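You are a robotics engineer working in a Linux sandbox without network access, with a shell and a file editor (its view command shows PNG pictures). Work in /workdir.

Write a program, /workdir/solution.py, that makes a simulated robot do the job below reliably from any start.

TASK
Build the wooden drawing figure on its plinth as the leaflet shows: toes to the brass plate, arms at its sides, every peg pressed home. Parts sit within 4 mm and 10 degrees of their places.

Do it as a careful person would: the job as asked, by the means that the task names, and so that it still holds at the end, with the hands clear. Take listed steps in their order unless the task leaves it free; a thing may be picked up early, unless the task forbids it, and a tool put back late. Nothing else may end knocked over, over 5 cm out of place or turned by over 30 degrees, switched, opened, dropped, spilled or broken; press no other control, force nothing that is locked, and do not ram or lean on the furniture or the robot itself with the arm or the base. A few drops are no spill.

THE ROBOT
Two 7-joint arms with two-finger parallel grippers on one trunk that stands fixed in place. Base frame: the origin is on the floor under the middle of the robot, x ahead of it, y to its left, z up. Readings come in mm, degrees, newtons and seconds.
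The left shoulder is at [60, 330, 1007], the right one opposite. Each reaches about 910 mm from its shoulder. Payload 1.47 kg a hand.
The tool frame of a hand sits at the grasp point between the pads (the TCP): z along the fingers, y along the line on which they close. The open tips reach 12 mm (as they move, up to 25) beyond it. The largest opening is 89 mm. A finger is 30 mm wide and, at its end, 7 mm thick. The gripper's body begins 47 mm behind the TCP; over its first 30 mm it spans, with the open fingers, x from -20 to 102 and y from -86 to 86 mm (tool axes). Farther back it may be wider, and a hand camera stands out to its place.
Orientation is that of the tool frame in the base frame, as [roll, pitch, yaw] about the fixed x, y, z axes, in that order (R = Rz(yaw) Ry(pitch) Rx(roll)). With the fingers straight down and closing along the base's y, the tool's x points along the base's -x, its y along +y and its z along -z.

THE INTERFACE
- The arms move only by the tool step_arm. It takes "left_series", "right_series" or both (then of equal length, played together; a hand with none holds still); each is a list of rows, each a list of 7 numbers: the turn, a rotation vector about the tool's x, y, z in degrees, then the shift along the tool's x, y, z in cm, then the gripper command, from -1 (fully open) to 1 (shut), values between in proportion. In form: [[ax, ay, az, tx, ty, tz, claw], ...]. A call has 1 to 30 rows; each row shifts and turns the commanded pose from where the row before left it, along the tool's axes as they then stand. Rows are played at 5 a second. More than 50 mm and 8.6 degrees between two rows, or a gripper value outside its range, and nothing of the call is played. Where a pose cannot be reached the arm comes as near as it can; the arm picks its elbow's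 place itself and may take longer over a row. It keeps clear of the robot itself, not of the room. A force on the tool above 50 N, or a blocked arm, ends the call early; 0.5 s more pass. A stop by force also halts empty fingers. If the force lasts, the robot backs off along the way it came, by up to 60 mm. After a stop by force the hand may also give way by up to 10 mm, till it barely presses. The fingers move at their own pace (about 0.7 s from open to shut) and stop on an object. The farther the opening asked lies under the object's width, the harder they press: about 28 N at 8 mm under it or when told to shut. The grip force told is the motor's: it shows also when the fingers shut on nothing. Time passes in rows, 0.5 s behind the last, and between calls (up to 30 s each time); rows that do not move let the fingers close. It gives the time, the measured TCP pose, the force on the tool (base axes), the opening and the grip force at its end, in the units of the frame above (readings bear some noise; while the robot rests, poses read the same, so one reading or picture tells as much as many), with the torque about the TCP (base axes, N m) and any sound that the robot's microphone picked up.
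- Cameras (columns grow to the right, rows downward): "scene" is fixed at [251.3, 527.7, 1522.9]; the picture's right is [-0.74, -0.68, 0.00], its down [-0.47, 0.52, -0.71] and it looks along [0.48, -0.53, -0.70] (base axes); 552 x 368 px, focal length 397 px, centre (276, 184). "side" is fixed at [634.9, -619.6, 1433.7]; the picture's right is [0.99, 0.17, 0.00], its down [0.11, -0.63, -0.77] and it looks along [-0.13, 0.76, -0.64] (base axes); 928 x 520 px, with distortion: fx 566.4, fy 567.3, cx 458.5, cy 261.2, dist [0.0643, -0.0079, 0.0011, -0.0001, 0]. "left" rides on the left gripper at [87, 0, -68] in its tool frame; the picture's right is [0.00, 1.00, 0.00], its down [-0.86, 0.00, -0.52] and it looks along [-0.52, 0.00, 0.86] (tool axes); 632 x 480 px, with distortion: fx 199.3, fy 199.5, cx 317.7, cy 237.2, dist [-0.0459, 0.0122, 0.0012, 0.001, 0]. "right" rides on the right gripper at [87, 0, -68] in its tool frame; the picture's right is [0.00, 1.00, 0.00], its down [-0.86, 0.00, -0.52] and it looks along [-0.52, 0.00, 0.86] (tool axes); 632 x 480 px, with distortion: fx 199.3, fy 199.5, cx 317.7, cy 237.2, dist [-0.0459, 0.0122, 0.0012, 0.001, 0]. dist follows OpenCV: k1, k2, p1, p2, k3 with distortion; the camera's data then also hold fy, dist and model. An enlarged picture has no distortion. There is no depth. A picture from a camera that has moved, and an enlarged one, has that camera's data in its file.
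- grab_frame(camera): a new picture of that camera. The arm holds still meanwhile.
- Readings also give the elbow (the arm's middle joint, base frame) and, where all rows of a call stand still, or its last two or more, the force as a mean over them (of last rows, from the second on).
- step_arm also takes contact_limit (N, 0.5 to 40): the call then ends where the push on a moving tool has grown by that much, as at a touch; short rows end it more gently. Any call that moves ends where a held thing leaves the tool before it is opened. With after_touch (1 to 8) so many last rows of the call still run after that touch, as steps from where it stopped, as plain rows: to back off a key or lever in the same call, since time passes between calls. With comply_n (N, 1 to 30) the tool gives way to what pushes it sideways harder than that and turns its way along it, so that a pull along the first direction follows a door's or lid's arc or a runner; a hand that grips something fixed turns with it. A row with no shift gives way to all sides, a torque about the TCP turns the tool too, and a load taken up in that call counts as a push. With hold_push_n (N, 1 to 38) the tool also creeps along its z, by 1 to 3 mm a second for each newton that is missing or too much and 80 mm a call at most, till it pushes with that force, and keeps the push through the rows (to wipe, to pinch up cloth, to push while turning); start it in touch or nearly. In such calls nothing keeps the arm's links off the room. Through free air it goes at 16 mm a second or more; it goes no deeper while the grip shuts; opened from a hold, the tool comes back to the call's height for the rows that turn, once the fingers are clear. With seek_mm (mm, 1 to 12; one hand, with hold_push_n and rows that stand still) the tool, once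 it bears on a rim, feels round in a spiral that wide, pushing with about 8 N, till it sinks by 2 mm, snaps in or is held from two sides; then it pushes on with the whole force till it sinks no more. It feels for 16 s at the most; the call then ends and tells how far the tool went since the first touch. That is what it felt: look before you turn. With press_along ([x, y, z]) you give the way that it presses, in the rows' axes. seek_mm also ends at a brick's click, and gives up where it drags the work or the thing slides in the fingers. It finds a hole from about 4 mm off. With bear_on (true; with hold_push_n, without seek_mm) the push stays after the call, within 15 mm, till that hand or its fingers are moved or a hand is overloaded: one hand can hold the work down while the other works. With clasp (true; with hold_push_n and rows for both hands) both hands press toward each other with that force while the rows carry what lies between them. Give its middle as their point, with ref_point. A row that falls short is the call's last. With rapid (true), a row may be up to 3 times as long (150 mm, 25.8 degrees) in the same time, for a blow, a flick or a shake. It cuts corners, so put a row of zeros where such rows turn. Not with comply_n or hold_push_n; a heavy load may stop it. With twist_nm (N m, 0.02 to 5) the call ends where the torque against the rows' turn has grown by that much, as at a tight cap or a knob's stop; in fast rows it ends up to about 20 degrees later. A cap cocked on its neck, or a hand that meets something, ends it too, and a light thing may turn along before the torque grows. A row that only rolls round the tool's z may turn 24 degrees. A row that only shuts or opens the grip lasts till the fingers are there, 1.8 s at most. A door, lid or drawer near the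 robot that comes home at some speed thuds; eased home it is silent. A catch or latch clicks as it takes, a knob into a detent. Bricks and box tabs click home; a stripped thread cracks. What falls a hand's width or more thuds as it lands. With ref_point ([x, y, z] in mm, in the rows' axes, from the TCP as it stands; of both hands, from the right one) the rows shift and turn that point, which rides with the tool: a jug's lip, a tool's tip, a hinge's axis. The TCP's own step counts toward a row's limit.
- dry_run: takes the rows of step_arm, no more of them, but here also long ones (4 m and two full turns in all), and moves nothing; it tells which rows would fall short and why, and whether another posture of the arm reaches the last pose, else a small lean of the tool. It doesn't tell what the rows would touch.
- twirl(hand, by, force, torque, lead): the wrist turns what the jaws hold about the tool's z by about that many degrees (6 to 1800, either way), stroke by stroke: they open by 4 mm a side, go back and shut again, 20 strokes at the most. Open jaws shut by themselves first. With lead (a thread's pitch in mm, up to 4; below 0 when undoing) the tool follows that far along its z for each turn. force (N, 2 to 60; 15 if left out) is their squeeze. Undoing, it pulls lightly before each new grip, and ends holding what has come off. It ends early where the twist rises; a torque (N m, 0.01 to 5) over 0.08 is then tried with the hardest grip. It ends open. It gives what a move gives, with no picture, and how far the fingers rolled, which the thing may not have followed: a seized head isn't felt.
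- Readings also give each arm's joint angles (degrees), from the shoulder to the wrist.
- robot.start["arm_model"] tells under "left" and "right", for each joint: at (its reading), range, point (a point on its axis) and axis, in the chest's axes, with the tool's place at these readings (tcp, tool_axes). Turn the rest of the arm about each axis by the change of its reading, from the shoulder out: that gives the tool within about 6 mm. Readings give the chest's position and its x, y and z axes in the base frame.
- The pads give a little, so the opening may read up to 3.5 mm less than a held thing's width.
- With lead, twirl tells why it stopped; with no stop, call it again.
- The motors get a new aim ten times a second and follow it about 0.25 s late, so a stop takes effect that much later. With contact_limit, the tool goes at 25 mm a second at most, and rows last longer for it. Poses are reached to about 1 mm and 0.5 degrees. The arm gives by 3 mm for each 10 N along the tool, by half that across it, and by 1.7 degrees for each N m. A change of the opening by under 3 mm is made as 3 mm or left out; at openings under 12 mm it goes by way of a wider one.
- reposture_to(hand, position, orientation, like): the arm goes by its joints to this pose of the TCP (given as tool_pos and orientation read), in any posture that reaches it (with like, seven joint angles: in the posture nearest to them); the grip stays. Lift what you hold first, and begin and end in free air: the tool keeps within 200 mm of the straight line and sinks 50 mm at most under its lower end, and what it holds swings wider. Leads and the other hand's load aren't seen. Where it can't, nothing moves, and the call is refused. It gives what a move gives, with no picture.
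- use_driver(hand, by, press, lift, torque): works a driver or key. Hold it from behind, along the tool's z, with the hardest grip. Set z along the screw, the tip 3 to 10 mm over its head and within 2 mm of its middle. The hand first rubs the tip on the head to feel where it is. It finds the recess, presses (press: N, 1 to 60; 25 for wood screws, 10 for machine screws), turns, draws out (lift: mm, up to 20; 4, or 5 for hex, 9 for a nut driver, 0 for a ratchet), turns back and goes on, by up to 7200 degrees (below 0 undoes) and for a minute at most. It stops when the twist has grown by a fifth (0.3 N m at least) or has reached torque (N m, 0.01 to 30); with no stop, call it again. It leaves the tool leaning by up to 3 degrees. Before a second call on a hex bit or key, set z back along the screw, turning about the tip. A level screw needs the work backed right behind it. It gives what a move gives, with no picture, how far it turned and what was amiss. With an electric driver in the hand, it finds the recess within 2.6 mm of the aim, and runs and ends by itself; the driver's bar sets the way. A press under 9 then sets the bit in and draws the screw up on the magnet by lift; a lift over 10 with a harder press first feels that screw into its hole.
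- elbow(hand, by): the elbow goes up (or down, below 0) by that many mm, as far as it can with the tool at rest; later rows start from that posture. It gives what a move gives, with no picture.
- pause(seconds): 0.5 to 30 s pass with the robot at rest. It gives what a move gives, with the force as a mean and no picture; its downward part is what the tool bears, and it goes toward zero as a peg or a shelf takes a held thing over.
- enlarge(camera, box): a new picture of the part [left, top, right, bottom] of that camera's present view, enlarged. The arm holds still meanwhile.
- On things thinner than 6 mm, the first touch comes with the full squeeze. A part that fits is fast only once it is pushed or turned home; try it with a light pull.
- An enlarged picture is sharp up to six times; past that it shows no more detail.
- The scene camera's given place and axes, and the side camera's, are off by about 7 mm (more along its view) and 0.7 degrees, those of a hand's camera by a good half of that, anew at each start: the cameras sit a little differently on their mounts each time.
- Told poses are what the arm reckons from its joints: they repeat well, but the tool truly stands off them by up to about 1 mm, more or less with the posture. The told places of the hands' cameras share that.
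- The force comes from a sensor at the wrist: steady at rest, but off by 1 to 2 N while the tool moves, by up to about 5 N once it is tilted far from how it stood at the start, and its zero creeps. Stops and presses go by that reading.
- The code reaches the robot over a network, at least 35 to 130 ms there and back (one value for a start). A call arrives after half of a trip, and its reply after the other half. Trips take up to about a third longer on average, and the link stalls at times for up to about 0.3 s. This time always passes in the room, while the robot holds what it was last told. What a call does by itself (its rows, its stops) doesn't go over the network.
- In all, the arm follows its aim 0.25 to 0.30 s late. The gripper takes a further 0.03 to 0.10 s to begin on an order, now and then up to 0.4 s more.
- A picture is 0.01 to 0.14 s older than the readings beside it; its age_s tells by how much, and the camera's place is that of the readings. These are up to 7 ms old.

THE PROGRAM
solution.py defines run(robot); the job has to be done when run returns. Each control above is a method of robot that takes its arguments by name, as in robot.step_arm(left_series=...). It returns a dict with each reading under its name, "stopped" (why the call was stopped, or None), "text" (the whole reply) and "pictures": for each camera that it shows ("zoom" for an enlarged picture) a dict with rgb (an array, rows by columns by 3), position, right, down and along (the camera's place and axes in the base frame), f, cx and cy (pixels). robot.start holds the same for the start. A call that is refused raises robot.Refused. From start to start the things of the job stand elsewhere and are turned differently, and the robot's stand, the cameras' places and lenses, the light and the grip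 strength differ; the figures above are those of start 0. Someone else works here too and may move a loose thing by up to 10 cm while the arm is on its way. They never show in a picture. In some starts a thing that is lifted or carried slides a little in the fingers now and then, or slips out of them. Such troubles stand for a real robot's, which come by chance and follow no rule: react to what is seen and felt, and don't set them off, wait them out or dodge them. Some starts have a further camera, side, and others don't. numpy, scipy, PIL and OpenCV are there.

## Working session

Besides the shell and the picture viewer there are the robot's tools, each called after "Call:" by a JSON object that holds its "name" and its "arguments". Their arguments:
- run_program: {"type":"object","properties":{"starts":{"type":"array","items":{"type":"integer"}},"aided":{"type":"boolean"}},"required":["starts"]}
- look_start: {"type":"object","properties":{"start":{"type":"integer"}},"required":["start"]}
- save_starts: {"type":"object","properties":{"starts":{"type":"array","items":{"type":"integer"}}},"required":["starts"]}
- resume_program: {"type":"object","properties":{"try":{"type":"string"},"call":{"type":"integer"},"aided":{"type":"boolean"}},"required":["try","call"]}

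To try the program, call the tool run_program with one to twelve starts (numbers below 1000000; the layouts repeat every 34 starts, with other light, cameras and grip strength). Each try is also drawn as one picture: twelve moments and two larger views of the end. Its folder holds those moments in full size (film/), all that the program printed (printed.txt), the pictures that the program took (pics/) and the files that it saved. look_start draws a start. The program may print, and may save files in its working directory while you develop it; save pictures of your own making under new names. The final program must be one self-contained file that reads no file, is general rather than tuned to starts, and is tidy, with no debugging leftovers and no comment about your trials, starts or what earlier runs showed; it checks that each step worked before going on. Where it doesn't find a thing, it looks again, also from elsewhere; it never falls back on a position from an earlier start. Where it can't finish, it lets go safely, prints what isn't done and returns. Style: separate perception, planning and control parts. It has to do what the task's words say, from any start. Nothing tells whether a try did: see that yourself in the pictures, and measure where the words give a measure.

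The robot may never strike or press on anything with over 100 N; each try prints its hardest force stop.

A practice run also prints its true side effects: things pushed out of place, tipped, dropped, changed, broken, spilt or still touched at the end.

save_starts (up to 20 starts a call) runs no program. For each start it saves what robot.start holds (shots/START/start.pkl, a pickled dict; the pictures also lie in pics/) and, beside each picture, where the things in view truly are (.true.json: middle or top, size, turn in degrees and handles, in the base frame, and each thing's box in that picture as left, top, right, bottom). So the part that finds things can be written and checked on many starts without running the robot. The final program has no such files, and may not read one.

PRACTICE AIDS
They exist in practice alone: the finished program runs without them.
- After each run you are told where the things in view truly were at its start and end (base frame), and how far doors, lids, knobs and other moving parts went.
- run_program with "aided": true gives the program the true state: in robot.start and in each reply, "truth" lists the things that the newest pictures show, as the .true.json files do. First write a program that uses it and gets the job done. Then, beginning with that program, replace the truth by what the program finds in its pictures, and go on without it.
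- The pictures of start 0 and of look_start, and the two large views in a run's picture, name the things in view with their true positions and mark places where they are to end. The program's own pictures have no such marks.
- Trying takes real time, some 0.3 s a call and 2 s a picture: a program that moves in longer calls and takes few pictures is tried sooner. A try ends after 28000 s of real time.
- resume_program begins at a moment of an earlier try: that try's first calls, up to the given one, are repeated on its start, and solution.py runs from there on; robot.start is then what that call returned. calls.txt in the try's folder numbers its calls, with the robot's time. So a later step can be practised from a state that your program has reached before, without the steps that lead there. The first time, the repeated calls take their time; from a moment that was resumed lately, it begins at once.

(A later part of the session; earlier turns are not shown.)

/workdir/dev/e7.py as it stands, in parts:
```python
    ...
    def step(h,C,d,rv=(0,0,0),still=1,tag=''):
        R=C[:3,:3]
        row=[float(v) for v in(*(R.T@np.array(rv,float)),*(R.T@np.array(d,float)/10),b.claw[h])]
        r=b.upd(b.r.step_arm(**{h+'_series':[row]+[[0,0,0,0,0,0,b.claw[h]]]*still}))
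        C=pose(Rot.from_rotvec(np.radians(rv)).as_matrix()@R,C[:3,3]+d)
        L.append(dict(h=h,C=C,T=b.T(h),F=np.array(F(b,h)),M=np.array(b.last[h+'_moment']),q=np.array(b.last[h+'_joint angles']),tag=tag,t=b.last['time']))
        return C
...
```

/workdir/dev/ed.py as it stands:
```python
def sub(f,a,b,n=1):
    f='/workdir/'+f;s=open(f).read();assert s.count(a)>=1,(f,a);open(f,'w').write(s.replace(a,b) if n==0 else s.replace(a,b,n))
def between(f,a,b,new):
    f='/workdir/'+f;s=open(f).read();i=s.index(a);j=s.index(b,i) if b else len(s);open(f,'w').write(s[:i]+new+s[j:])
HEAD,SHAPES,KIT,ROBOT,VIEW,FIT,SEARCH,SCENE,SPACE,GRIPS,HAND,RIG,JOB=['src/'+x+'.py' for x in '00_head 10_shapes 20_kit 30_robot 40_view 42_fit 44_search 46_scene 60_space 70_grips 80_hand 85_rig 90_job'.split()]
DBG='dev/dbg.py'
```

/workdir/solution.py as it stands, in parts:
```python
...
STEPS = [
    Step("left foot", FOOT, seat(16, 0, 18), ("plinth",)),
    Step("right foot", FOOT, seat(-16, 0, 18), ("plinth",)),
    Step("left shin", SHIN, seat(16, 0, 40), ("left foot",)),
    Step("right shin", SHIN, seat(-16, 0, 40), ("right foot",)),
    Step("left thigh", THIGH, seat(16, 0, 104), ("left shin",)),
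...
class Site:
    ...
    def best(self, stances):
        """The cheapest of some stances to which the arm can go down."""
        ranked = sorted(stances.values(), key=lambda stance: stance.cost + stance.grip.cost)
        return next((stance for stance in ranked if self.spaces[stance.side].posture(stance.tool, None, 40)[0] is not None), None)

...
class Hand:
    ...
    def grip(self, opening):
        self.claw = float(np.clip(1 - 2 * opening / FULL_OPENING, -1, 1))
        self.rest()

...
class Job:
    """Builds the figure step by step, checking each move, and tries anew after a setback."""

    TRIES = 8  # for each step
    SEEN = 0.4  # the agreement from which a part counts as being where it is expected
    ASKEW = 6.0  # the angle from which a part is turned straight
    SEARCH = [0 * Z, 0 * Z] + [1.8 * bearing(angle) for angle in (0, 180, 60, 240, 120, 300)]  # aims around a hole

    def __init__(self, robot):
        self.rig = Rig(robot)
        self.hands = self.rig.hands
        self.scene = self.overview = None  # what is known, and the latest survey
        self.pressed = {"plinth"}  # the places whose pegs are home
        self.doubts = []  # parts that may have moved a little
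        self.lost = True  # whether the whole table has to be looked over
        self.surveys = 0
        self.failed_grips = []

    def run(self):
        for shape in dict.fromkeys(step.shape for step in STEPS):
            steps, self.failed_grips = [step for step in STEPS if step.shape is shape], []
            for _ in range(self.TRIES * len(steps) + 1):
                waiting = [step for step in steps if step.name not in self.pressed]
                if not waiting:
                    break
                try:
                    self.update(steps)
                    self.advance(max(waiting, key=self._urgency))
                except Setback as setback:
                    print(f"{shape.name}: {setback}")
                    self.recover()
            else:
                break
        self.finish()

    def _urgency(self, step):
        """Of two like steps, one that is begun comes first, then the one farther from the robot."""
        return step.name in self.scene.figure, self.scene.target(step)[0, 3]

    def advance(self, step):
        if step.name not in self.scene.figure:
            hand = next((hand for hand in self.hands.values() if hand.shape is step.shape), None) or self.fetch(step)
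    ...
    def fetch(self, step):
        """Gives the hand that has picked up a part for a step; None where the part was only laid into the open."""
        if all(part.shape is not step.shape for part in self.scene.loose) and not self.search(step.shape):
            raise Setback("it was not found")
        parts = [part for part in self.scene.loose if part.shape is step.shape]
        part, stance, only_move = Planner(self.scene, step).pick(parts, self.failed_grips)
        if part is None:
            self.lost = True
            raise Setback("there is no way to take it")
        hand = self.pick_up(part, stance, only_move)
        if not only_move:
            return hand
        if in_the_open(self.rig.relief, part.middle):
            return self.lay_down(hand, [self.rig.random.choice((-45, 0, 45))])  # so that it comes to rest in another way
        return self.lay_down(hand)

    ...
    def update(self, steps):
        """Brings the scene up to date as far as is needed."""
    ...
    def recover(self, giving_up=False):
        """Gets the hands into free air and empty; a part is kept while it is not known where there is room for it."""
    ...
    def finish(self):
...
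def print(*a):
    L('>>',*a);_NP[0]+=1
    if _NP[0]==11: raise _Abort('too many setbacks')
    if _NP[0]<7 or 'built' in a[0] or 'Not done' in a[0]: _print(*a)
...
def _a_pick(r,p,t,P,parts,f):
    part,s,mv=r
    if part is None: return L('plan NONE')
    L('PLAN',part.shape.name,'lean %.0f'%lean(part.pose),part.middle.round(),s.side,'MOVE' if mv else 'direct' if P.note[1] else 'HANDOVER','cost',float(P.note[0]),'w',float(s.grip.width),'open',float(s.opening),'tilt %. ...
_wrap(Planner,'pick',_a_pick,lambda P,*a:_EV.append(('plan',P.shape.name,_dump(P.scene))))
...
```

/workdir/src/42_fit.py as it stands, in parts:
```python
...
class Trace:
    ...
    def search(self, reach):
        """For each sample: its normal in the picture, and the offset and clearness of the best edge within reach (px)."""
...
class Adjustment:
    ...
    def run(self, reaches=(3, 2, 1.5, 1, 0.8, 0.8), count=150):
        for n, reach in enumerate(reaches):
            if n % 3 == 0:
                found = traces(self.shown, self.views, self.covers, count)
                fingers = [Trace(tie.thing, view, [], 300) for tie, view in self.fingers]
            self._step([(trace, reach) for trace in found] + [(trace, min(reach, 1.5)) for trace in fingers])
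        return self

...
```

```bash
cd /workdir; cat src/00_head.py src/70_grips.py
```

```text
"""Builds the wooden drawing figure on its plinth.

The file has four parts:
  models      shapes of the kit, of the grippers and of the arms
  perception  finds and measures things by matching their outlines in the hand cameras' pictures
  planning    chooses grips, arm postures, viewpoints and free paths
  control     moves the arms, presses the pegs home and runs the job step by step

Lengths are in mm, angles in degrees, forces in N. A pose is a 4 x 4 matrix in the base frame.
"""
import bisect
import copy
import functools
import itertools
from dataclasses import dataclass, field

import cv2
import numpy as np
from scipy.spatial import ConvexHull
from scipy.spatial.transform import Rotation

X, Y, Z = np.eye(3)
SIDES = ("left", "right")
TABLE = 740.0
DOWN = np.diag([1.0, -1, -1])  # the tool with its fingers down and its camera away from the robot


def unit(v):
    return v / (np.linalg.norm(v, axis=-1, keepdims=True) + 1e-12)


def pose(rotation=None, position=None):
    result = np.eye(4)
    if rotation is not None:
        result[:3, :3] = rotation
    if position is not None:
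        result[:3, 3] = position
    return result


def from_rotvec(vector):
    return cv2.Rodrigues(np.asarray(vector, float))[0]


def to_rotvec(rotation):
    return Rotation.from_matrix(rotation).as_rotvec()


def turn(axis, degrees):
    return from_rotvec(unit(np.asarray(axis, float)) * np.radians(degrees))


def turn_onto(a, b):
    """The smallest rotation that takes direction a to direction b."""
    axis = np.cross(a, b)
    if np.linalg.norm(axis) < 1e-9:
        axis = np.cross(a, X if abs(a[0]) < 0.9 else Y)
    return turn(axis, angle_between(a, b))


def angle_between(a, b):
    return np.degrees(np.arccos(np.clip(np.sum(unit(a) * unit(b), axis=-1), -1, 1)))


def bearing(degrees, elevation=0.0):
    a, e = np.radians(degrees), np.radians(elevation)
    return np.array([np.cos(a) * np.cos(e), np.sin(a) * np.cos(e), np.sin(e)])


def heading(frame):
    return np.degrees(np.arctan2(frame[1, 0], frame[0, 0]))


def lean(frame):
    return angle_between(frame[:3, 2], Z)


def place(frame, points):
    return np.asarray(points, float) @ frame[:3, :3].T + frame[:3, 3]


def inverse(frame):
    return pose(frame[:3, :3].T, -frame[:3, :3].T @ frame[:3, 3])


def shifted(frame, shift):
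    return pose(frame[:3, :3], frame[:3, 3] + shift)


def swung(frame, centre, degrees):
    """A pose after a turn about the upright through a point."""
    return pose(turn(Z, degrees), centre) @ shifted(frame, -centre)


def apart(a, b):
    """Distance and angle between two poses."""
    return np.linalg.norm(a[:3, 3] - b[:3, 3]), np.degrees(np.linalg.norm(to_rotvec(a[:3, :3].T @ b[:3, :3])))


def other(side):
    return SIDES[1 - SIDES.index(side)]



@dataclass(eq=False)
class Grip:
    """A way to hold a part."""
    tool: np.ndarray  # the tool's pose in the part's frame
    width: float
    cost: float = 0.0
    pinch: tuple = None  # the point of the part that is between the pads

    def resembles(self, grip):
        return abs(self.width - grip.width) < 1 and apart(self.tool, grip.tool)[1] < 25


@dataclass(eq=False)
class Stance:
    """One hand with a grip on a part in a given pose."""
    side: str
    grip: Grip
    frame: np.ndarray  # the part's pose
    opening: float  # with which the fingers come and go
    cost: float

    @property
    def tool(self):
        return self.frame @ self.grip.tool


# Where the parts can be pinched: the middle between the pads, the line of closing, the width, a cost.
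PINCHES = {
    FOOT: [((0, -2, 6), X, 17.5, 0), ((0, 0, 16.9), X, 16.1, 0.8), ((0, -16, 6.5), X, 18, 1), ((0, -19, 4.5), Z, 8.3, 0),
           ((0, -24, 4.5), Z, 8.3, 0.3), ((0, -10.9, 6.5), Y, 39, 2), ((0, 0, 16.9), Y, 16.1, 1.5), ((0, 0, 7), Z, 30, 1)],
    SHIN: [((0, 0, 37), Y, 19.6, 0), ((0, 0, 57), Y, 19.1, 0.8), ((0, 0, 28), Z, 72, 2)],
    THIGH: [((0, 0, 39), Y, 26.2, 0), ((0, 0, 58), Y, 23.1, 1.2), ((0, 0, 29), Z, 74, 2)],
    PELVIS: [((0, 0, 9), Y, 35.2, 0), ((0, 0, 9), X, 55.4, 4), ((0, 0, 17), Z, 34, 2)],
    WAIST: [((0, 0, 10), Y, 28.1, 0), ((0, 0, 6), Z, 28, 2), ((0, 0, -5.2), Y, 6, 3)],
    CHEST: [((0, 0, 44), Y, 33.5, 0), ((0, 0, 44), X, 55.2, 5), ((0, 0, 27), Z, 54, 0)],
    NECK: [((0, 0, 7), Y, 14.8, 0), ((0, 0, 3.5), Z, 23, 2), ((0, 0, -5.2), Y, 6, 2)],
    HEAD: [((0, 0, 21), Y, 28, 0), ((0, 0, 14.6), Z, 45.3, 4), ((0, 0, -5.2), Y, 6, 3)],
    ARM: [((20, 0, 1.2), bearing(90, tilt), 19.6, abs(tilt) / 15) for tilt in (0, -20, 20)]
    + [((20, 0, -23.4), bearing(angle), 16.4, 1 + abs(angle - 90) / 45) for angle in range(0, 180, 30)]
    + [((20, 0, -76), Y, 14, 3), ((20, 0, -76), X, 14, 4)]}
OFFSETS = {0: 0, 5: 0.25, -5: 0.25, 10: 1.2, -10: 1.2}  # of a pinch from the middle of the pads, with costs
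DEPTHS = {4: 2.2, 5.5: 1.1, 7.5: 0.4, 11: 0, 16: 0}  # of a pinch behind the fingertips, with costs


@functools.cache
def grips_of(shape):
    """The grips on a shape, in families of one orientation."""
    families = []
    for centre, axis, width, cost in PINCHES[shape]:
        signs = (1, -1) if shape.symmetry == 1 or axis is Z else (1,)
        angles = (0,) if axis is Z and not shape.symmetry else range(0, 360, 15)
        for sign, angle in itertools.product(signs, angles):
            along = turn(axis, angle) @ turn_onto(Z, axis) @ X
            rotation = np.stack([np.cross(sign * axis, along), sign * axis, along], 1)
            points = (shape.skin - centre) @ rotation
            wide = points[np.abs(points[:, 1]) > width / 2 + 0.8]
            families.append([
                Grip(pose(rotation, centre + rotation @ (offset, 0, depth - fingertip(width))), width,
                     cost + OFFSETS[offset] + DEPTHS[depth], centre)
                for offset, depth in itertools.product(OFFSETS, DEPTHS)
                if points[:, 2].min() > depth - 64 and not ((np.abs(wide[:, 0] - offset) < 17) & (wide[:, 2] < depth + 1)).any()])
    return [family for family in families if family]


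def rough_grips(part):
    """Grips from above across the whole of a lying part, in any direction. They serve to move it into the open."""
    families = []
    for azimuth, tilt in itertools.product(range(0, 360, 6), (0, 20, -20)):
        rotation = part.pose[:3, :3].T @ turn(Z, azimuth) @ turn(Y, tilt) @ DOWN
        points = part.shape.skin @ rotation
        low, high = (points[sign * points[:, 1] > (sign * points[:, 1]).max() - 0.4].mean(0) for sign in (-1, 1))
        middle, width, skew = (low + high) / 2, np.ptp(points[:, 1]), angle_between(high - low, Y)
        if width < FULL_OPENING - 8 and skew < 35:
            families.append([Grip(pose(rotation, rotation @ (middle + (offset, 0, depth - fingertip(width)))), width,
                                  skew / 12 + (offset / 11) ** 2 + DEPTHS.get(depth, 3.5))
                             for offset, depth in itertools.product(range(-14, 15, 2), (2.5, 4, 5.5, 7.5))
                             if abs(offset) + abs(high[0] - low[0]) / 2 < 15.5])
    return [family for family in families if family]


def top_of(shape):
    """The point of a part's top that lies over its peg."""
    entries, exits = np.array([hull.span(np.zeros(3), Z) for hull in shape.hulls]).T
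    return exits[entries < exits].max() * Z


def pokes(point):
    """The ways to set the shut fingertips on a point from above, in families of one."""
    corners = np.c_[rectangle(13.5, 7), np.full(4, fingertip(0))]
    families = []
    for tilt, azimuth, roll in itertools.product((0, 15, 30, 45, 60), range(0, 360, 15), range(0, 360, 90)):
        rotation = turn(Z, azimuth) @ turn(Y, tilt) @ DOWN @ turn(Z, roll)
        heights = corners @ rotation[2]
        tip = corners[heights < heights.min() + 0.5].mean(0)
        families.append([Grip(pose(rotation, point - rotation @ tip), 0, tilt / 30)])
    return families


def spins(shape, count=24):
    """The turns about its axis after which a shape is the same; so many of them for a round one."""
    return [pose(turn(Z, angle)) for angle in np.arange(0, 360, 360 / (shape.symmetry or count))]


def doorstep(shape, frame):
    """The shift from a part's seat to where its straight way there begins. A hanging arm comes from the side."""
    return (PEG + 16) * Z + (38 * frame[:3, 0] if shape is ARM and lean(frame) < 10 else 0)


class Site:
    """The room for a hand at one part. The hand comes from straight above and leaves that way."""

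    TAKING, LEAVING = {16: 0, 7: 0.8}, {5: 0}  # by how much the fingers may be opened beyond the part, with costs
    MARGINS = {3.5: 0, 1.5: 1}  # kept beside the hand, with costs

    def __init__(self, shape, frame, others):
        self.shape, self.frame = shape, frame
        self.bare, self.full = Relief(others), Relief(others + [Thing(shape, frame)])
        self.spaces = {side: Space(side, self.full) for side in SIDES}

    def frames(self):
        """The part's like poses; among those of a round part is one with its y level."""
        frame = self.frame
        if not self.shape.symmetry and lean(frame) > 5:
            frame = frame @ pose(turn(Z, np.degrees(np.arctan2(frame[2, 1], frame[2, 0]))))
        return [frame @ spin for spin in spins(self.shape)]

    def _crowding(self, relief, opening, rotation, origins, leeway):
        """A cost for each place of the tool, by how near the hand comes to anything."""
        points = Gripper.at(opening).points @ rotation.T
        points = points[relief.headroom(points + origins.mean(0), 22) < 18]
        costs = np.full(len(origins), np.inf)
        for margin, cost in self.MARGINS.items():
            room = relief.headroom(origins[:, None] + points, max(margin - leeway, 0)).min(1, initial=np.inf) + leeway
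            costs = np.minimum(costs, cost + np.interp(room, (0.8, 3), (1.2, 0), left=np.inf))
        return costs

    def stances(self, families, gaps, sides=SIDES, exact=False, leeway=0.0):
        """For each hand and each grip that has room and can be reached, the best stance; if exact, at no like pose."""
        best = {}
        for frame, family in itertools.product([self.frame] if exact else self.frames(), families):
            rotation, width = frame[:3, :3] @ family[0].tool[:3, :3], family[0].width
            origins = place(frame, [grip.tool[:3, 3] for grip in family])
            if rotation[2, 2] > 0.3 or (Gripper.at(width).coarse @ rotation[2]).min() + origins[:, 2].max() < TABLE - leeway:
                continue
            shut = self._crowding(self.bare, width, rotation, origins, leeway)
            if np.isinf(shut).all():
                continue
            openings = np.minimum(width + np.array(list(gaps)), FULL_OPENING)
            opened = np.array([cost + self._crowding(self.full, opening, rotation, origins, leeway)
                               for opening, cost in zip(openings, gaps.values())])
            costs = np.maximum(shut, opened.min(0))
            for side in sides if np.isfinite(costs).any() else ():
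                effort = 0.5 * self.spaces[side].effort(pose(rotation, origins[np.argmin(costs)]))
                for grip, cost, opening in zip(family, costs + effort, openings[opened.argmin(0)]):
                    if cost < (best[side, grip].cost if (side, grip) in best else np.inf):
                        best[side, grip] = Stance(side, grip, frame, opening, cost)
        return best

    def best(self, stances):
        """The cheapest of some stances to which the arm can go down."""
        ranked = sorted(stances.values(), key=lambda stance: stance.cost + stance.grip.cost)
        return next((stance for stance in ranked if self.spaces[stance.side].posture(stance.tool, None, 40)[0] is not None), None)

    def workable(self, stance):
        """Whether the arm can go down to a stance and up again, with the part."""
        load = place(inverse(stance.grip.tool), self.shape.skin[::12])
        space = Space(stance.side, self.bare, None, stance.opening, load)
        outside = shifted(stance.tool, doorstep(self.shape, self.frame))
        if self.shape is ARM and self.bare.headroom(place(outside, Gripper.at(stance.opening).points), 7).min() < 0:
            return False
        return all(space.posture(tool, None, rise)[0] is not None
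                   for tool, rise in ((stance.tool, 45), (outside, space.rise_needed(outside))))


def takings(sites, families_of, failures, **options):
    """The ways to take up some parts, as cost, part and stance, the cheapest first. Grips like failed ones cost more."""
    found = [(stance.cost + stance.grip.cost + 2.5 * sum(stance.grip.resembles(grip) for grip in failures), part, stance)
             for part, site in sites.items() for stance in site.stances(families_of(part), Site.TAKING, **options).values()]
    return sorted(found, key=lambda option: option[0])


def alike(a, b):
    """Whether two ways to take up a part are much the same."""
    return a[1] is b[1] and a[2].side == b[2].side and a[2].grip.resembles(b[2].grip)


def varied(options, same, count):
    """The first so many of some options, without those that are the same as an earlier one."""
    chosen = []
    for option in options:
        if len(chosen) < count and not any(same(option, earlier) for earlier in chosen):
            chosen.append(option)
    return chosen


def clearing(scene, parts, failures):
    """The cheapest way to take up one of some parts only to move it."""
    sites = {part: Site(part.shape, part.pose, scene.things([part])) for part in parts}
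    return next(((cost, part, stance) for cost, part, stance in takings(sites, rough_grips, failures, exact=True)
                 if sites[part].workable(stance)), (np.inf, None, None))


@dataclass
class Handover:
    """A part changes hands in the air."""
    giver: str
    frame: np.ndarray  # the part's pose
    grip: Grip  # the taker's
    joints: dict  # for each side, its posture there
    cost: float

    GAP = 12  # by how much the fingers are opened beyond the part
    RUN_UP = 110  # the straight way along their fingers on which the hands come and go
    DIRECTIONS = np.array([Z, -Z] + [bearing(a, e) for a in range(0, 360, 15) for e in range(-75, 76, 15)], np.float32)

    @classmethod
    @functools.cache
    def _sweeps(cls, width):
        """The corners of the room that each finger and the rest of a hand take as they open and draw back."""
        grippers, sweeps = [Gripper.at(width), Gripper.at(width + cls.GAP)], []
        for numbers in ((0, 2), (1, 3), range(4, len(grippers[0].hulls))):
            corners = np.concatenate([gripper.hulls[n].corners for gripper in grippers for n in numbers])
            sweeps.append(Hull(np.concatenate([corners, corners - cls.RUN_UP * Z])).corners)
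        return sweeps

    @classmethod
    def extents(cls, grip, sign):
        """How far those three reach out in each of the directions, or against them."""
        return np.array([(np.float32(sign * place(grip.tool, corners)) @ cls.DIRECTIONS.T).max(0)
                         for corners in cls._sweeps(grip.width)])

    @classmethod
    def gaps(cls, giving, takers):
        """For the extents of several takers, how thick a slab fits between each and the giver."""
        gaps, left = np.full(len(takers), np.inf), np.arange(len(takers))
        for own, piece in itertools.product(cls.extents(giving, 1), range(3)):
            gaps[left] = np.minimum(gaps[left], -(takers[left, piece] + own).min(1))
            left = left[gaps[left] > 0]
        return gaps


class Planner:
    """The way of a part to its seat: which hand takes it how, and whether it changes hands."""

    HANDOVER, RELAY, CLEARING = 4.0, 1.5, 11.0  # the costs of a change of hands, of a second one, and of laying aside

    def __init__(self, scene, step):
        self.scene, self.shape = scene, step.shape
        self.goal = Site(step.shape, scene.target(step), scene.things())
        self._known_takers = {}

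    def placings(self):
        """The stances at the seat. A tight fit costs more, and pegs are best pressed along the fingers."""
        found = {}
        for leeway, cost in ((0.8, 3), (0, 0)):
            for key, stance in self.goal.stances(grips_of(self.shape), Site.LEAVING, leeway=leeway).items():
                stance.cost += cost + 0.8 * (angle_between(stance.tool[:3, 2], -Z) / 90) ** 2
                found[key] = stance
        return found

    def _takers(self, side, relay):
        """The grips with which a hand can place the part, or as a relay hand it back to be placed; extents and costs."""
        if (side, relay) not in self._known_takers:
            if relay:
                onward = [(grip, self.RELAY + self._changes(side, grip)[1].min(initial=np.inf))
                          for family in grips_of(self.shape) for grip in sorted(family, key=lambda grip: grip.cost)[:12]]
            else:
                onward = [(stance.grip, stance.cost) for stance in self.placings.values() if stance.side == side]
            grips = [Grip(spin @ grip.tool, grip.width, grip.cost + cost + self.HANDOVER)
                     for grip, cost in onward if np.isfinite(cost) for spin in spins(self.shape, 12)]
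            extents = np.array([Handover.extents(grip, -1) for grip in grips]).reshape(-1, 3, len(Handover.DIRECTIONS))
            self._known_takers[side, relay] = grips, extents, np.array([grip.cost for grip in grips])
        return self._known_takers[side, relay]

    def _changes(self, giver, giving, relay=False, leeway=0.0):
        """The grips with which the other hand may take the part over, and what the way to the seat costs with each."""
        grips, extents, costs = self._takers(other(giver), relay)
        return grips, costs + np.interp(Handover.gaps(giving, extents), (3 - leeway, 5, 8), (2, 0.6, 0), left=np.inf)

    def _meeting(self, giver, giving, taking):
        """The best place and orientation for both hands to hold the part at once."""
        tools = {giver: giving.tool, other(giver): taking.tool}
        left, right = (tools[side][:3, 2] for side in SIDES)
        across = unit(right - left)
        ahead = unit(left + right + 1e-3 * tools["left"][:3, 0])
        ahead = unit(ahead - across * (ahead @ across))
        axes = np.array([ahead, across, np.cross(ahead, across)])
        spaces = {side: Space(side, self.goal.bare, None, 50, place(inverse(tools[side]), self.shape.skin[::12])) for side in SIDES}
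        front = self.scene.front()
        options = []
        for x, y, z in itertools.product((50, 110), range(-240, 241, 60), (870, 930, 1000, 1080, 1140)):
            options += [((z - 870) / 90 + abs(y) / 200 + abs(yaw) / 100, (front + x, y, z), yaw) for yaw in (0, -30, 30)]
        best = None
        for cost, spot, yaw in sorted(options):
            if best is not None and cost + 2.5 > best.cost:
                break
            for pitch in range(0, 360 if left @ right < -0.7 else 121, 30):
                rotation = turn(Z, yaw) @ turn(Y, pitch) @ axes
                frame = pose(rotation, spot - rotation @ self.shape.middle)
                joints, effort = self._both_arms(spaces, {side: frame @ tools[side] for side in SIDES})
                if joints is not None and (best is None or cost + effort < best.cost):
                    best = Handover(giver, frame, taking, joints, cost + effort)
        return best

    @staticmethod
    def _both_arms(spaces, tools):
        """Postures for the two hands at one part, from which each can draw back; and their cost."""
        backs = {side: tools[side] @ pose(None, -Handover.RUN_UP * Z) for side in SIDES}
        if any(spaces[side].rise_needed(tool) for side in SIDES for tool in (tools[side], backs[side])):
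            return None, np.inf
        if any(np.isinf(spaces[side].effort(tools[side])) for side in SIDES):
            return None, np.inf
        joints, efforts = zip(*(spaces[side].posture(tools[side]) for side in SIDES))
        if any(posture is None for posture in joints):
            return None, np.inf
        between = gaps(LINKAGES["left"].balls(joints[0]), Linkage.RADII, LINKAGES["right"].balls(joints[1]), Linkage.RADII)
        between[11:, 11:] = np.inf
        drawn = (LINKAGES[side].follow(posture, backs[side]) for side, posture in zip(SIDES, joints))
        if between.min() < 15 or not all(back is not None and spaces[side].arm_clear(back) for side, back in zip(SIDES, drawn)):
            return None, np.inf
        return dict(zip(SIDES, joints)), 0.5 * sum(efforts)

    def handover(self, giver, giving, relay=False, leeway=0.0):
        """The best change of hands from a grip, after which the part can be placed or, as a relay, handed back."""
        grips, costs = self._changes(giver, giving, relay, leeway)
        ranked = [grips[n] for n in np.argsort(costs)[:np.isfinite(costs).sum()]]
        for grip in varied(ranked, Grip.resembles, 6):
            if self.handover(other(giver), grip) if relay else self.placing(other(giver), grip):
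                meeting = self._meeting(giver, giving, grip)
                if meeting is not None:
                    return meeting
        return None

    def pick(self, parts, failures):
        """The cheapest way to take up one of several like parts: the part, a stance, and whether it is only to be moved.

        Where there is none, a part that lies in the way is to be moved."""
        sites = {part: Site(part.shape, part.pose, self.scene.things([part])) for part in parts}
        best, lowest = (None, None, False), self.CLEARING + 12
        proper = takings(sites, lambda part: grips_of(part.shape), failures)
        direct = [(cost + self.placings[stance.side, stance.grip].cost, part, stance) for cost, part, stance in proper
                  if (stance.side, stance.grip) in self.placings]
        for cost, part, stance in sorted(direct, key=lambda option: option[0]):
            if cost < lowest and sites[part].workable(stance) and self.goal.workable(self.placings[stance.side, stance.grip]):
                best, lowest = (part, stance, False), cost
        for relay in (False, True):
            indirect = [(cost + self._changes(stance.side, stance.grip, relay)[1].min(initial=np.inf), part, stance)
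                        for cost, part, stance in proper[:200] if cost + (1 + relay) * (self.HANDOVER + self.RELAY) < lowest]
            for cost, part, stance in varied(sorted(indirect, key=lambda option: option[0]), alike, 6):
                if cost < lowest and sites[part].workable(stance) and self.handover(stance.side, stance.grip, relay):
                    best, lowest = (part, stance, False), cost
        hemmed = [part for part in parts if part.base is None and not in_the_open(sites[part].bare, part.middle)]
        if lowest > self.CLEARING and (hemmed or best[0] is None):
            cost, part, stance = clearing(self.scene, hemmed or parts, failures)
            if cost + self.CLEARING < lowest:
                best, lowest = (part, stance, True), cost + self.CLEARING
        if best[0] is None:
            neighbours = [thing for thing in self.scene.loose
                          if thing.base is None and any(thing is not part and overlap(thing, part) > -20 for part in parts)]
            best = *clearing(self.scene, neighbours, failures)[1:], True
        self.note = lowest, bool(direct) and best[1] is not None and (best[1].side, best[1].grip) in self.placings
        return best

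    def placing(self, side, grip):
        """The stance in which a hand can set the part on its seat with the grip that it really has."""
        grip = centred(grip, self.shape)
        for leeway in (0.5, 1.5, 2.5):
            for stance in self.goal.stances([[grip]], {**Site.LEAVING, 9: 1, 3: 2}, [side], leeway=leeway).values():
                return stance if self.goal.workable(stance) else None
        return None


def centred(grip, shape):
    """A measured grip with the pads lying against the part."""
    x, y, z = place(inverse(grip.tool), shape.skin).T
    between = y[(np.abs(x) < 15) & (z < fingertip(grip.width) + 1)]
    if len(between) == 0:
        return grip
    return Grip(grip.tool @ pose(None, (between.max() + between.min()) / 2 * Y), max(grip.width, np.ptp(between)))


def twisting(scene, part):
    """The best stance to turn a part of the figure about its peg; a foot is taken by its toes."""
    families = [family for family in grips_of(part.shape) if part.shape is not FOOT or family[0].pinch[1] < -10]
    site = Site(part.shape, part.pose, scene.things([part]))
    return site.best(site.stances(families, Site.TAKING, leeway=0.5))


def poking(scene, part):
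    """The best stance to press on the top of a part of the figure with the shut fingertips."""
    site = Site(part.shape, part.pose, scene.things([part]))
    stances = site.stances(pokes(top_of(part.shape) + 1.5 * Z), {0: 0}, exact=True, leeway=1.0)
    return site.best(stances)


def corrected(tool, change):
    """A tool pose that follows a part's change of place and heading, but hardly one of height and none of tilt."""
    pinch = place(tool, 18 * Z)
    shift = np.clip(place(change, pinch) - pinch, (-10, -10, -0.7), (10, 10, 0.7))
    rotation = from_rotvec(to_rotvec(change[:3, :3]) * Z) @ tool[:3, :3]
    return pose(rotation, pinch + shift - 18 * rotation[:, 2])


def in_the_open(relief, point, margin=55):
    return relief.headroom(np.r_[point[:2], TABLE + 1], margin) > 0


def laying(scene, side, grip, shape, near, tilts):
    """A tool pose that lays a held part on a free spot, as flat as some tilts allow and with its top toward the robot."""
    relief, hold = Relief(scene.things()), inverse(grip.tool)
    part, hand = place(hold, shape.skin), Gripper.at(grip.width).points

    def lowest(rotation):
        return min((part @ rotation[2]).min(), (hand @ rotation[2]).min() - 1.5)

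    tilt = min(tilts, key=lambda t: place(hold, shape.middle) @ (turn(Y, t) @ DOWN)[2] - lowest(turn(Y, t) @ DOWN) + abs(t) / 40)
    space, middles = Space(side, relief, None, grip.width + 10, part[::12]), [board.middle for board in scene.boards]
    xs = scene.front() + np.arange(30, 181, 15)
    ys = np.arange(min(middle[1] for middle in middles) - 260, max(middle[1] for middle in middles) + 261, 20)
    spots = sorted(((np.hypot(x - near[0], y - near[1]) + 0.5 * abs(x - xs[2]) + 0.5 * abs(y)) / 100
                    + 1.5 * (not in_the_open(relief, (x, y), 70)), x, y) for x in xs for y in ys if in_the_open(relief, (x, y), 60))
    best, least = None, np.inf
    for (way, x, y), yaw in itertools.product(spots, range(0, 360, 20)):
        rotation = turn(Z, yaw) @ turn(Y, tilt) @ DOWN
        middle = rotation @ place(hold, shape.middle)
        tool = pose(rotation, (x - middle[0], y - middle[1], TABLE - lowest(rotation)))
        cost = way + 1.5 * (1 + (rotation @ hold[:3, 2])[0])
        cost += 0.5 * space.effort(tool) if cost < least else 0
        if (cost < least and relief.headroom(place(tool, np.vstack([part, Gripper.at(grip.width + 10).points])), 8).min() > -0.1
                and space.posture(tool, None, space.rise_needed(tool))[0] is not None):
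            best, least = tool, cost
    return best


def camera_pose(eye, target, up, lift=18.0):
    """The tool pose that puts its camera at an eye, with a target so many degrees over the picture's middle."""
    sight = unit(target - eye)
    right = unit(np.cross(sight, up))
    local = np.cos(np.radians(lift)) * EYE_AXES[2] - np.sin(np.radians(lift)) * EYE_AXES[1]
    rotation = np.stack([right, sight, np.cross(right, sight)], 1) @ np.stack([Y, local, np.cross(Y, local)])
    return pose(rotation, eye - rotation @ EYE)


def viewpoints(space, now, probes, covers, elevations, other_eyes=()):
    """Postures from which the camera sees most of some points, and across the lines of sight of other eyes; the best first."""
    target, options, found = probes.mean(0), [], []
    for azimuth, elevation in itertools.product(range(0, 360, 20), elevations):
        direction = bearing(azimuth, elevation)
        cost = 8 * hidden(probes, target + 250 * direction, covers, -0.5).mean()
        cost += 5 * max((abs(direction @ unit(eye - target)) for eye in other_eyes), default=0) ** 2
        options += [(cost + distance / 90, direction, distance) for distance in (170, 220, 290, 380)]
    for cost, direction, distance in sorted(options, key=lambda option: option[0]):
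        while found and found[0][0] < cost + 1:
            yield found.pop(0)[1]
        for roll in range(0, 360, 60):
            tool = camera_pose(target + distance * direction, target, turn(direction, roll) @ Z)
            if space.within_reach(tool) and not space.rise_needed(tool):
                joints, effort = space.posture(tool, now)
                if joints is not None:
                    bisect.insort(found, (cost + 0.3 * effort, joints), key=lambda option: option[0])
    yield from (joints for _, joints in found)
```

```bash
cd /workdir; cat > /tmp/e.py <<'E'
exec(open('/workdir/dev/ed.py').read())
sub(GRIPS,'''        self.note = lowest, bool(direct) and best[1] is not None and (best[1].side, best[1].grip) in self.placings
''','')
sub(DBG,"'MOVE' if mv else 'direct' if P.note[1] else 'HANDOVER','cost',float(P.note[0]),","'MOVE' if mv else 'direct' if (s.side,s.grip) in P.placings else 'HANDOVER','cost',float(s.cost+s.grip.cost),")
sub(JOB,'''    TRIES = 8  # for each step
''','''    TRIES = 12  # for each step
    SEARCHES = 5  # for a part that is not found
''')
between(JOB,'''    def run(self):
        for shape''','''    def _urgency''','''    def run(self):
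        for shape in dict.fromkeys(step.shape for step in STEPS):
            if not self.build([step for step in STEPS if step.shape is shape]):
                break
        self.finish()

    def build(self, steps):
        """Does the steps of one kind of part, and tells whether all of them are done."""
        self.failed_grips, self.misses = [], 0
        for _ in range(self.TRIES * len(steps)):
            try:
                self.update(steps)
                self.advance(max((step for step in steps if step.name not in self.pressed), key=self._urgency))
            except Setback as setback:
                print(f"{steps[0].shape.name}: {setback}")
                self.recover()
            if self.pressed.issuperset(step.name for step in steps):
                return True
            if self.misses == self.SEARCHES:
                break
        return False

''')
sub(JOB,'''        self.surveys = 0
''','''        self.surveys = self.misses = 0
''')
sub(JOB,'''not self.search(step.shape):
            raise Setback''','''not self.search(step.shape):
            self.misses += 1
            raise Setback''')
E
python3 /tmp/e.py; cat src/*.py > solution.py; python3 -m pyflakes solution.py 2>&1 | head; python3 -m pycodestyle --max-line-length=130 solution.py 2>&1 | head; awk 'length>130' solution.py | wc -l; awk 'length>120' solution.py | wc -l; cat src/10_shapes.py src/40_view.py src/42_fit.py
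```

```text
python3.13: No module named pyflakes
python3.13: No module named pycodestyle
5
60

# ======================================================================================================================
# MODELS
# ======================================================================================================================

PEG = 8.0  # the length of the pegs


class Hull:
    """A convex solid, for lines of sight and for collisions."""

    def __init__(self, corners):
        corners = np.asarray(corners, float)
        hull = ConvexHull(corners)
        self.corners = corners[hull.vertices]
        self.triangles = corners[hull.simplices]
        self.planes = hull.equations[np.unique(np.round(hull.equations, 4), axis=0, return_index=True)[1]]
        self.middle = (corners.min(0) + corners.max(0)) / 2
        self.radius = np.linalg.norm(corners - self.middle, axis=1).max()

    @classmethod
    def box(cls, xs, ys, zs):
        return cls(list(itertools.product(xs, ys, zs)))

    def span(self, origins, directions, margin=0.0):
        """Where rays enter and leave the solid; they miss it where the entry lies beyond the exit."""
        room = margin - (origins @ self.planes[:, :3].T + self.planes[:, 3])
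        rate = directions @ self.planes[:, :3].T
        rate = np.where(np.abs(rate) < 1e-9, 1e-9, rate)
        reach = room / rate
        return np.where(rate < 0, reach, -np.inf).max(-1), np.where(rate > 0, reach, np.inf).min(-1)

    def depth(self, points):
        """How far points lie inside the solid; negative outside."""
        return -(points @ self.planes[:, :3].T + self.planes[:, 3]).max(-1)

    def skin(self, spacing):
        """Points that cover the surface."""
        points = [self.corners]
        for a, b, c in self.triangles:
            count = int(max(np.linalg.norm(b - a), np.linalg.norm(c - a), np.linalg.norm(c - b)) / spacing * 2) + 1
            u, v = np.nonzero(np.add.outer(np.arange(count + 1), np.arange(count + 1)) <= count)
            points.append(a + np.outer(u / count, b - a) + np.outer(v / count, c - a))
        points = np.concatenate(points)
        return points[np.sort(np.unique(np.round(points / spacing), axis=0, return_index=True)[1])]


def oval(a=1.0, b=1.0, count=32):
    angles = np.arange(count) * 2 * np.pi / count
    return np.stack([a * np.cos(angles), b * np.sin(angles)], 1)


def rectangle(half_x, half_y):
    return np.array([[half_x, -half_y], [half_x, half_y], [-half_x, half_y], [-half_x, -half_y]], float)


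class Piece:
    """A convex piece of a thing, given by its outlines at several levels (z, outline)."""

    def __init__(self, levels, at=(0, 0), ends=(True, True)):
        self.rings = np.array([np.c_[ring + at, np.full(len(ring), z)] for z, ring in levels])
        self.ends = ends  # whether its bottom and its top show as edges
        self.hull = Hull(self.rings[:, ::2 if self.rings.shape[1] > 16 else 1].reshape(-1, 3))

    def edges(self):
        """Each edge as its two ends and the normals of the two faces that meet there."""
        here, after = self.rings, np.roll(self.rings, -1, axis=1)
        faces = unit(np.cross(after[:-1] - here[:-1] + after[1:] - here[1:], here[1:] - here[:-1]))
        flat = np.zeros_like(faces[:1]) + Z
        bands = np.concatenate([-flat, faces, flat])
        level = np.stack([here, after, bands[:-1], bands[1:]], 2)[0 if self.ends[0] else 1:None if self.ends[1] else -1]
        upright = np.stack([here[:-1], here[1:], np.roll(faces, 1, axis=1), faces], 2)
        return np.concatenate([level.reshape(-1, 4, 3), upright.reshape(-1, 4, 3)])


def turned(levels, at=(0, 0), ends=(True, True)):
    """A round piece from levels (z, radius), or an oval one from levels (z, half width, half depth)."""
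    return Piece([(z, oval(radii[0], radii[-1])) for z, *radii in levels], at, ends)


def block(half_x, half_y, bottom, top, at=(0, 0)):
    return Piece([(z, rectangle(half_x, half_y)) for z in (bottom, top)], at)


def rounded(ring, bottom, top, radius):
    """A slab with rounded edges."""
    middle = ring.mean(0)
    half = np.abs(ring - middle).max(0)
    rise, inset = radius * np.array([0, 0.42, 1.3]), radius * np.array([1, 0.27, 0])
    levels = zip(np.r_[bottom + rise, top - rise[::-1]], np.r_[inset, inset[::-1]])
    return Piece([(z, middle + (ring - middle) * (1 - less / half)) for z, less in levels])


class Shape:
    """A kind of thing: convex pieces, and outlines marked on its upward faces (holes, the brass plate)."""

    def __init__(self, name, pieces, marks=(), spacing=1.2, symmetry=1):
        self.name = name
        self.pieces = pieces
        self.hulls = [piece.hull for piece in pieces]
        self.symmetry = symmetry  # the number of like positions about its z; 0 for a round thing
        self.corners = np.concatenate([hull.corners for hull in self.hulls])
        self.middle = (self.corners.min(0) + self.corners.max(0)) / 2
        self.radius = np.linalg.norm(self.corners - self.middle, axis=1).max()
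        self.height = self.corners[:, 2].max()
        self.girth = 1.1 * np.ptp(self.corners, axis=0).min()
        self.pegs = [hull.middle * [1, 1, 0] for hull in self.hulls if hull.corners[:, 2].min() == -PEG]
        self.swings = symmetry > 0 and len(self.pegs) < 2  # whether it can stand askew in its place
        edges, owners = [piece.edges() for piece in pieces], list(range(len(pieces)))
        for outline, at, z in marks:
            ring = np.c_[outline + at, np.full(len(outline), z)]
            up = np.zeros_like(ring) + Z
            edges.append(np.stack([ring, np.roll(ring, -1, axis=0), up, up], 1))
            owners.append(np.argmax([hull.depth(ring).mean() for hull in self.hulls]))
        self._sample(np.concatenate(edges), np.repeat(owners, list(map(len, edges))), spacing)

    def _sample(self, edges, owners, spacing):
        lengths = np.linalg.norm(edges[:, 1] - edges[:, 0], axis=1)
        counts = np.ceil(lengths / spacing).astype(int)
        index = np.repeat(np.arange(len(edges)), counts)
        share = np.concatenate([(np.arange(count) + 0.5) / count for count in counts])[:, None]
        start, end, self.face_a, self.face_b = edges[index].transpose(1, 0, 2)
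        self.owners = owners[index]
        self.points = start + share * (end - start)
        self.tangents = unit(end - start)
        self.lengths = (lengths / counts)[index]
        self.marked = (self.face_a == self.face_b).all(1) & (self.face_a[:, 2] == 1)
        self.creased = (angle_between(self.face_a, self.face_b) > 40) | self.marked

    def skin(self):
        return np.concatenate([hull.skin(2.5) for hull in self.hulls])



# ======================================================================================================================
# PERCEPTION
# ======================================================================================================================

@dataclass(eq=False)
class Thing:
    shape: Shape
    pose: np.ndarray
    base: object = None  # the thing that it is seated in
    seat: np.ndarray = None  # its pose there

    @property
    def middle(self):
        return place(self.pose, self.shape.middle)


@dataclass(eq=False)
class Mount:
    """How a camera really sits on its hand, as a correction to the place that is told."""
    correction: np.ndarray = field(default_factory=lambda: np.eye(4))


class View:
    """An enlarged, undistorted picture from a hand camera, with the grippers as they stood when it was taken."""

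    def __init__(self, picture, mount, grippers):
        self.told = pose(np.stack([picture[axis] for axis in ("right", "down", "along")], 1), picture["position"])
        self.mount, self.grippers = mount, grippers
        self.correction = np.eye(4)  # for the error of the arm in this posture
        self.f, self.centre = float(picture["f"]), np.array([picture["cx"], picture["cy"]], float) - 0.5
        self.size = np.array(picture["rgb"].shape[1::-1])
        self.colours = tones(picture["rgb"])
        self.tensor = edge_tensor(self.colours)
        self.grain = float(np.sqrt(np.median(self.tensor[::4, ::4, 0] + self.tensor[::4, ::4, 2])))

    @property
    def frame(self):
        return self.told @ self.mount.correction @ self.correction

    @property
    def eye(self):
        return self.frame[:3, 3]

    def project(self, points):
        local = place(inverse(self.frame), points)
        return self.centre + self.f * local[..., :2] / np.maximum(local[..., 2:], 1)

    def shows(self, points, border=4):
        pixels = self.project(points)
        return ((pixels > border) & (pixels < self.size - 1 - border)).all(-1)

    def scale(self, point):
        """Pixels for each mm at a point."""
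        return self.f / max(place(inverse(self.frame), point)[2], 1)


def tones(rgb):
    """Lightness and two kinds of hue, on a logarithmic scale, so that differences don't depend on the light."""
    red, green, blue = cv2.split(np.log(rgb.astype(np.float32) + 20))
    return cv2.merge([(red + green + blue) / 3, red - blue, 2 * green - red - blue])


def edge_tensor(colours, blur=0.9):
    """The products xx, xy and yy of the picture's slopes, summed over its channels."""
    smooth = cv2.GaussianBlur(colours, (0, 0), blur)
    dx, dy = (cv2.Sobel(smooth, cv2.CV_32F, *order, scale=1 / 8) for order in ((1, 0), (0, 1)))
    return cv2.merge([cv2.transform(a * b, np.float32([[1, 1, 0.3]])) for a, b in ((dx, dx), (dx, dy), (dy, dy))])


def edge_strength(tensor, nx, ny):
    """How clearly the picture shows an edge with a given normal."""
    xx, xy, yy = tensor[..., 0], tensor[..., 1], tensor[..., 2]
    across = np.maximum(xx * nx ** 2 + 2 * xy * nx * ny + yy * ny ** 2, 0)
    return np.maximum(np.sqrt(across) - np.sqrt(np.maximum(xx + yy - across, 0)), 0)


def sample(image, pixels):
    return cv2.remap(image, pixels.astype(np.float32), None, cv2.INTER_LINEAR, borderMode=cv2.BORDER_REPLICATE)


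def hidden(points, eye, things, margin):
    """Which points have one of the things between them and the eye."""
    result = np.zeros(len(points), bool)
    for thing in things:
        back = inverse(thing.pose)
        origins, local_eye = place(back, points), place(back, eye)
        rays = unit(local_eye - origins)
        if not passes_near(origins, rays, thing.shape, margin).any():
            continue
        for hull in thing.shape.hulls:
            near = np.nonzero(passes_near(origins, rays, hull, margin) & ~result)[0]
            if len(near):
                entry, leave = hull.span(origins[near], rays[near], margin)
                distance = np.linalg.norm(local_eye - origins[near], axis=1)
                result[near] = (entry < leave) & (leave > 1 + 3 * max(margin, 0)) & (leave < distance)
    return result


def passes_near(origins, rays, solid, margin):
    offsets = solid.middle - origins
    along = np.maximum(np.sum(offsets * rays, axis=1), 0)
    return np.sum(offsets ** 2, axis=1) - along ** 2 < (solid.radius + max(margin, 0)) ** 2


def outline(shape, eye, count, in_view=None):
    """Samples of the edges of a shape that show from an eye in its own frame: points, directions and their spacing."""
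    rays = unit(eye - shape.points)
    a, b = np.sum(shape.face_a * rays, axis=1), np.sum(shape.face_b * rays, axis=1)
    rim = a * b < 0
    chosen = np.nonzero(rim | shape.creased & (np.minimum(a, b) > 0.2))[0]
    if in_view is not None:
        chosen = chosen[in_view(shape.points[chosen])]
    if len(chosen) < 6:
        return np.zeros((0, 3)), np.zeros((0, 3)), 1.0
    weights = shape.lengths[chosen] * np.linalg.norm(np.cross(shape.tangents[chosen], rays[chosen]), axis=1)
    total = np.cumsum(weights * np.where(rim[chosen] | shape.marked[chosen], 1, 0.6))
    count = int(min(count, total[-1] / 0.8 + 1))
    chosen = chosen[np.searchsorted(total, (np.arange(count) + 0.5) * total[-1] / count)]
    for n, hull in enumerate(shape.hulls):
        entry, leave = hull.span(shape.points[chosen], rays[chosen], 0.15)
        chosen = chosen[(shape.owners[chosen] == n) | (entry >= leave) | (leave < 0.6)]
    round_rim = unit(np.cross(shape.face_a[chosen] + shape.face_b[chosen], rays[chosen]))
    return shape.points[chosen], np.where(shape.creased[chosen, None], shape.tangents[chosen], round_rim), total[-1] / count


class Trace:
    """The edges of one thing that one view should show."""

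    def __init__(self, thing, view, others, count=150):
        self.thing, self.view = thing, view
        points, tangents, self.spacing = outline(thing.shape, place(inverse(thing.pose), view.eye), count,
                                                 lambda points: view.shows(place(thing.pose, points)))
        world = place(thing.pose, points)
        keep = ~hidden(world, view.eye, [cover for cover in others if cover is not thing], 0.3)
        if thing.shape.name != "fingers":
            keep[keep] = ~hidden(world[keep], view.eye, view.grippers, 1.0)
        self.points, self.tangents = points[keep], tangents[keep]

    def __len__(self):
        return len(self.points)

    def search(self, reach):
        """For each sample: its normal in the picture, and the offset and clearness of the best edge within reach (px)."""
        view, frame = self.view, self.thing.pose
        pixels = view.project(place(frame, self.points))
        along = unit(view.project(place(frame, self.points + 0.1 * self.tangents)) - pixels)
        normals = along[:, ::-1] * [1, -1]
        step = max(0.5, reach / 24)
        offsets = np.arange(-int(reach / step) - 1, int(reach / step) + 2) * step
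        line = pixels[:, None] + offsets[:, None] * normals[:, None]
        tensor = sum(sample(view.tensor, line + side * along[:, None]) for side in (-1.2, 0, 1.2)) / 3
        strength = edge_strength(tensor, normals[:, :1], normals[:, 1:])
        before, middle, after = strength[:, :-2], strength[:, 1:-1], strength[:, 2:]
        clearness = np.where((middle >= before) & (middle > after), middle ** 2 / (middle ** 2 + (2 * view.grain) ** 2), 0)
        best = np.argmax(clearness * middle ** 0.3 * np.exp(-(offsets[1:-1] / reach) ** 2), axis=1)
        before, middle, after, clearness = (v[np.arange(len(best)), best] for v in (before, middle, after, clearness))
        fraction = np.clip(0.5 * (before - after) / np.minimum(before - 2 * middle + after, -1e-9), -0.5, 0.5)
        return normals, offsets[best + 1] + step * fraction, clearness

    def equations(self, reach):
        """How the offsets change with the thing's and with the camera's pose; the offsets; their weights."""
        view, scale = self.view, self.view.scale(self.thing.middle)
        reach = max(reach * scale, 1.5)
        normals, offsets, clearness = self.search(reach)
        world = place(self.thing.pose, self.points)
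        local = place(inverse(view.frame), world)
        slope = np.c_[normals, -np.sum(normals * local[:, :2], axis=1) / local[:, 2]] * view.f / local[:, 2:]
        pull = slope @ view.frame[:3, :3].T
        share = min(1, self.spacing / 3, 30 / len(self))  # neighbouring samples have much the same errors
        weights = share * clearness / (1 + (3 * offsets / reach) ** 2) / (0.4 ** 2 + (0.25 * scale) ** 2)
        return (np.c_[pull, np.cross(world - self.thing.middle, pull)], -np.c_[slope, np.cross(local, slope)],
                offsets, weights)

    def matches(self, tolerance):
        """For each sample, from 0 to 1, how well the picture bears it out."""
        tolerance = np.hypot(tolerance * self.view.scale(self.thing.middle), 0.7)
        _, offsets, clearness = self.search(1.6 * tolerance)
        return clearness * np.exp(-0.5 * (offsets / tolerance) ** 4)


def traces(things, views, others, count=150):
    found = [Trace(thing, view, others, count) for thing in things for view in views
             if view.shows(thing.middle, -thing.shape.radius * view.scale(thing.middle))]
    return [trace for trace in found if len(trace) > 5]


def agreement(thing, views, others, tolerance=0.5):
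    """The share of a thing's edges that the pictures bear out; things that hardly show get little."""
    found = [trace.matches(tolerance) for trace in traces([thing], views, others)]
    return float(sum(matches.sum() for matches in found) / (sum(map(len, found)) + 8))


@dataclass
class Tie:
    """What is known of a thing's pose beforehand: a pose on a parent (or in the room), and its play along own axes."""
    thing: Thing
    expected: np.ndarray
    play: tuple  # three lengths and three angles
    parent: Thing = None
    axes: np.ndarray = field(default_factory=lambda: np.eye(3))  # those of the play, in the expected frame

    def equations(self):
        expected = self.expected if self.parent is None else self.parent.pose @ self.expected
        at = self.thing.pose[:3, 3]
        error = np.r_[expected[:3, 3] - at, to_rotvec(expected[:3, :3] @ self.thing.pose[:3, :3].T)]
        weigh = np.kron(np.eye(2), (expected[:3, :3] @ self.axes).T) / np.r_[self.play[:3], np.radians(self.play[3:])][:, None]
        blocks = [(self.thing, 1)] + ([] if self.parent is None else [(self.parent, -1)])
        return [(thing, sign * weigh @ carried(at - thing.middle)) for thing, sign in blocks], weigh @ error


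@dataclass
class Rest:
    """A loose thing lies with some point on the table, on a board or on the plinth."""
    thing: Thing
    bases: list

    def equations(self):
        corners = place(self.thing.pose, self.thing.shape.corners)
        supports = [(corners, TABLE)]
        for base in self.bases:
            slab, local = base.shape.hulls[0], place(inverse(base.pose), corners)
            top = slab.corners[:, 2].max()
            supports.append((corners[slab.depth(local * (1, 1, 0) + top / 2 * Z) > 1.5], TABLE + top))
        lowest, level = min(((over[np.argmin(over[:, 2])], level) for over, level in supports if len(over)),
                            key=lambda support: abs(support[0][2] - support[1]))
        return [(self.thing, carried(lowest - self.thing.middle)[2:3] / 0.3)], np.array([level - lowest[2]]) / 0.3


def carried(lever):
    """How a shift and a turn of a body move a frame at the end of a lever."""
    result = np.eye(6)
    result[:3, 3:] = np.cross(lever, np.eye(3))
    return result


class Adjustment:
    """Moves things, and within their play the cameras, till the models' edges lie on the pictures' edges."""

    ARM_PLAY = np.r_[[1.0] * 3, np.radians([0.12] * 3)]
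    MOUNT_PLAY = np.r_[[3.0] * 3, np.radians([0.35] * 3)]

    def __init__(self, things, views, others=(), ties=(), loose_views=(), landmarks=(), fingers=()):
        """Landmarks are matched but stay put. With fingers, each with its own view, the cameras' mounts are fitted too."""
        self.shown, self.views, self.fingers = [*things, *landmarks], list(views), list(fingers)
        self.covers = self.shown + [thing for thing in others if thing not in self.shown]
        self.things = [*things, *(tie.thing for tie, _ in fingers)]
        self.ties = [*ties, *(tie for tie, _ in fingers)]
        self.cameras = [(view, self.ARM_PLAY) for view in loose_views] + [(view.mount, self.MOUNT_PLAY) for _, view in fingers]
        unknowns = self.things + [camera for camera, _ in self.cameras]
        self.columns = {unknown: slice(6 * n, 6 * n + 6) for n, unknown in enumerate(unknowns)}
        self.size = 6 * len(unknowns)

    def run(self, reaches=(3, 2, 1.5, 1, 0.8, 0.8), count=150):
        for n, reach in enumerate(reaches):
            if n % 3 == 0:
                found = traces(self.shown, self.views, self.covers, count)
                fingers = [Trace(tie.thing, view, [], 300) for tie, view in self.fingers]
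            self._step([(trace, reach) for trace in found] + [(trace, min(reach, 1.5)) for trace in fingers])
        return self

    def _step(self, found):
        self.matrix, self.vector = np.zeros((self.size, self.size)), np.zeros(self.size)
        for trace, reach in found:
            by_thing, by_camera, offsets, weights = trace.equations(reach)
            root = np.sqrt(weights)[:, None]
            self._add([(trace.thing, by_thing * root), (trace.view, by_camera * root),
                       (trace.view.mount, by_camera * root)], offsets * root[:, 0])
        for tie in self.ties:
            self._add(*tie.equations())
        for camera, play in self.cameras:
            self._add([(camera, np.diag(1 / play))], -np.r_[camera.correction[:3, 3], to_rotvec(camera.correction[:3, :3])] / play)
        for thing in self.things:
            self._add([(thing, np.diag([1, 1, 1] + [thing.shape.radius] * 3) / 4)], np.zeros(6))
        change = np.linalg.solve(self.matrix, self.vector)
        for thing in self.things:
            shift, spin = np.split(change[self.columns[thing]], 2)
            rotation = from_rotvec(spin) @ thing.pose[:3, :3]
            thing.pose = pose(rotation, thing.middle + shift - rotation @ thing.shape.middle)
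        for camera, _ in self.cameras:
            shift, spin = np.split(change[self.columns[camera]], 2)
            camera.correction = camera.correction @ pose(from_rotvec(spin), shift)

    def _add(self, blocks, errors):
        blocks = [(self.columns[unknown], block) for unknown, block in blocks if unknown in self.columns]
        for rows, a in blocks:
            self.vector[rows] += a.T @ errors
            for columns, b in blocks:
                self.matrix[rows, columns] += a.T @ b
```

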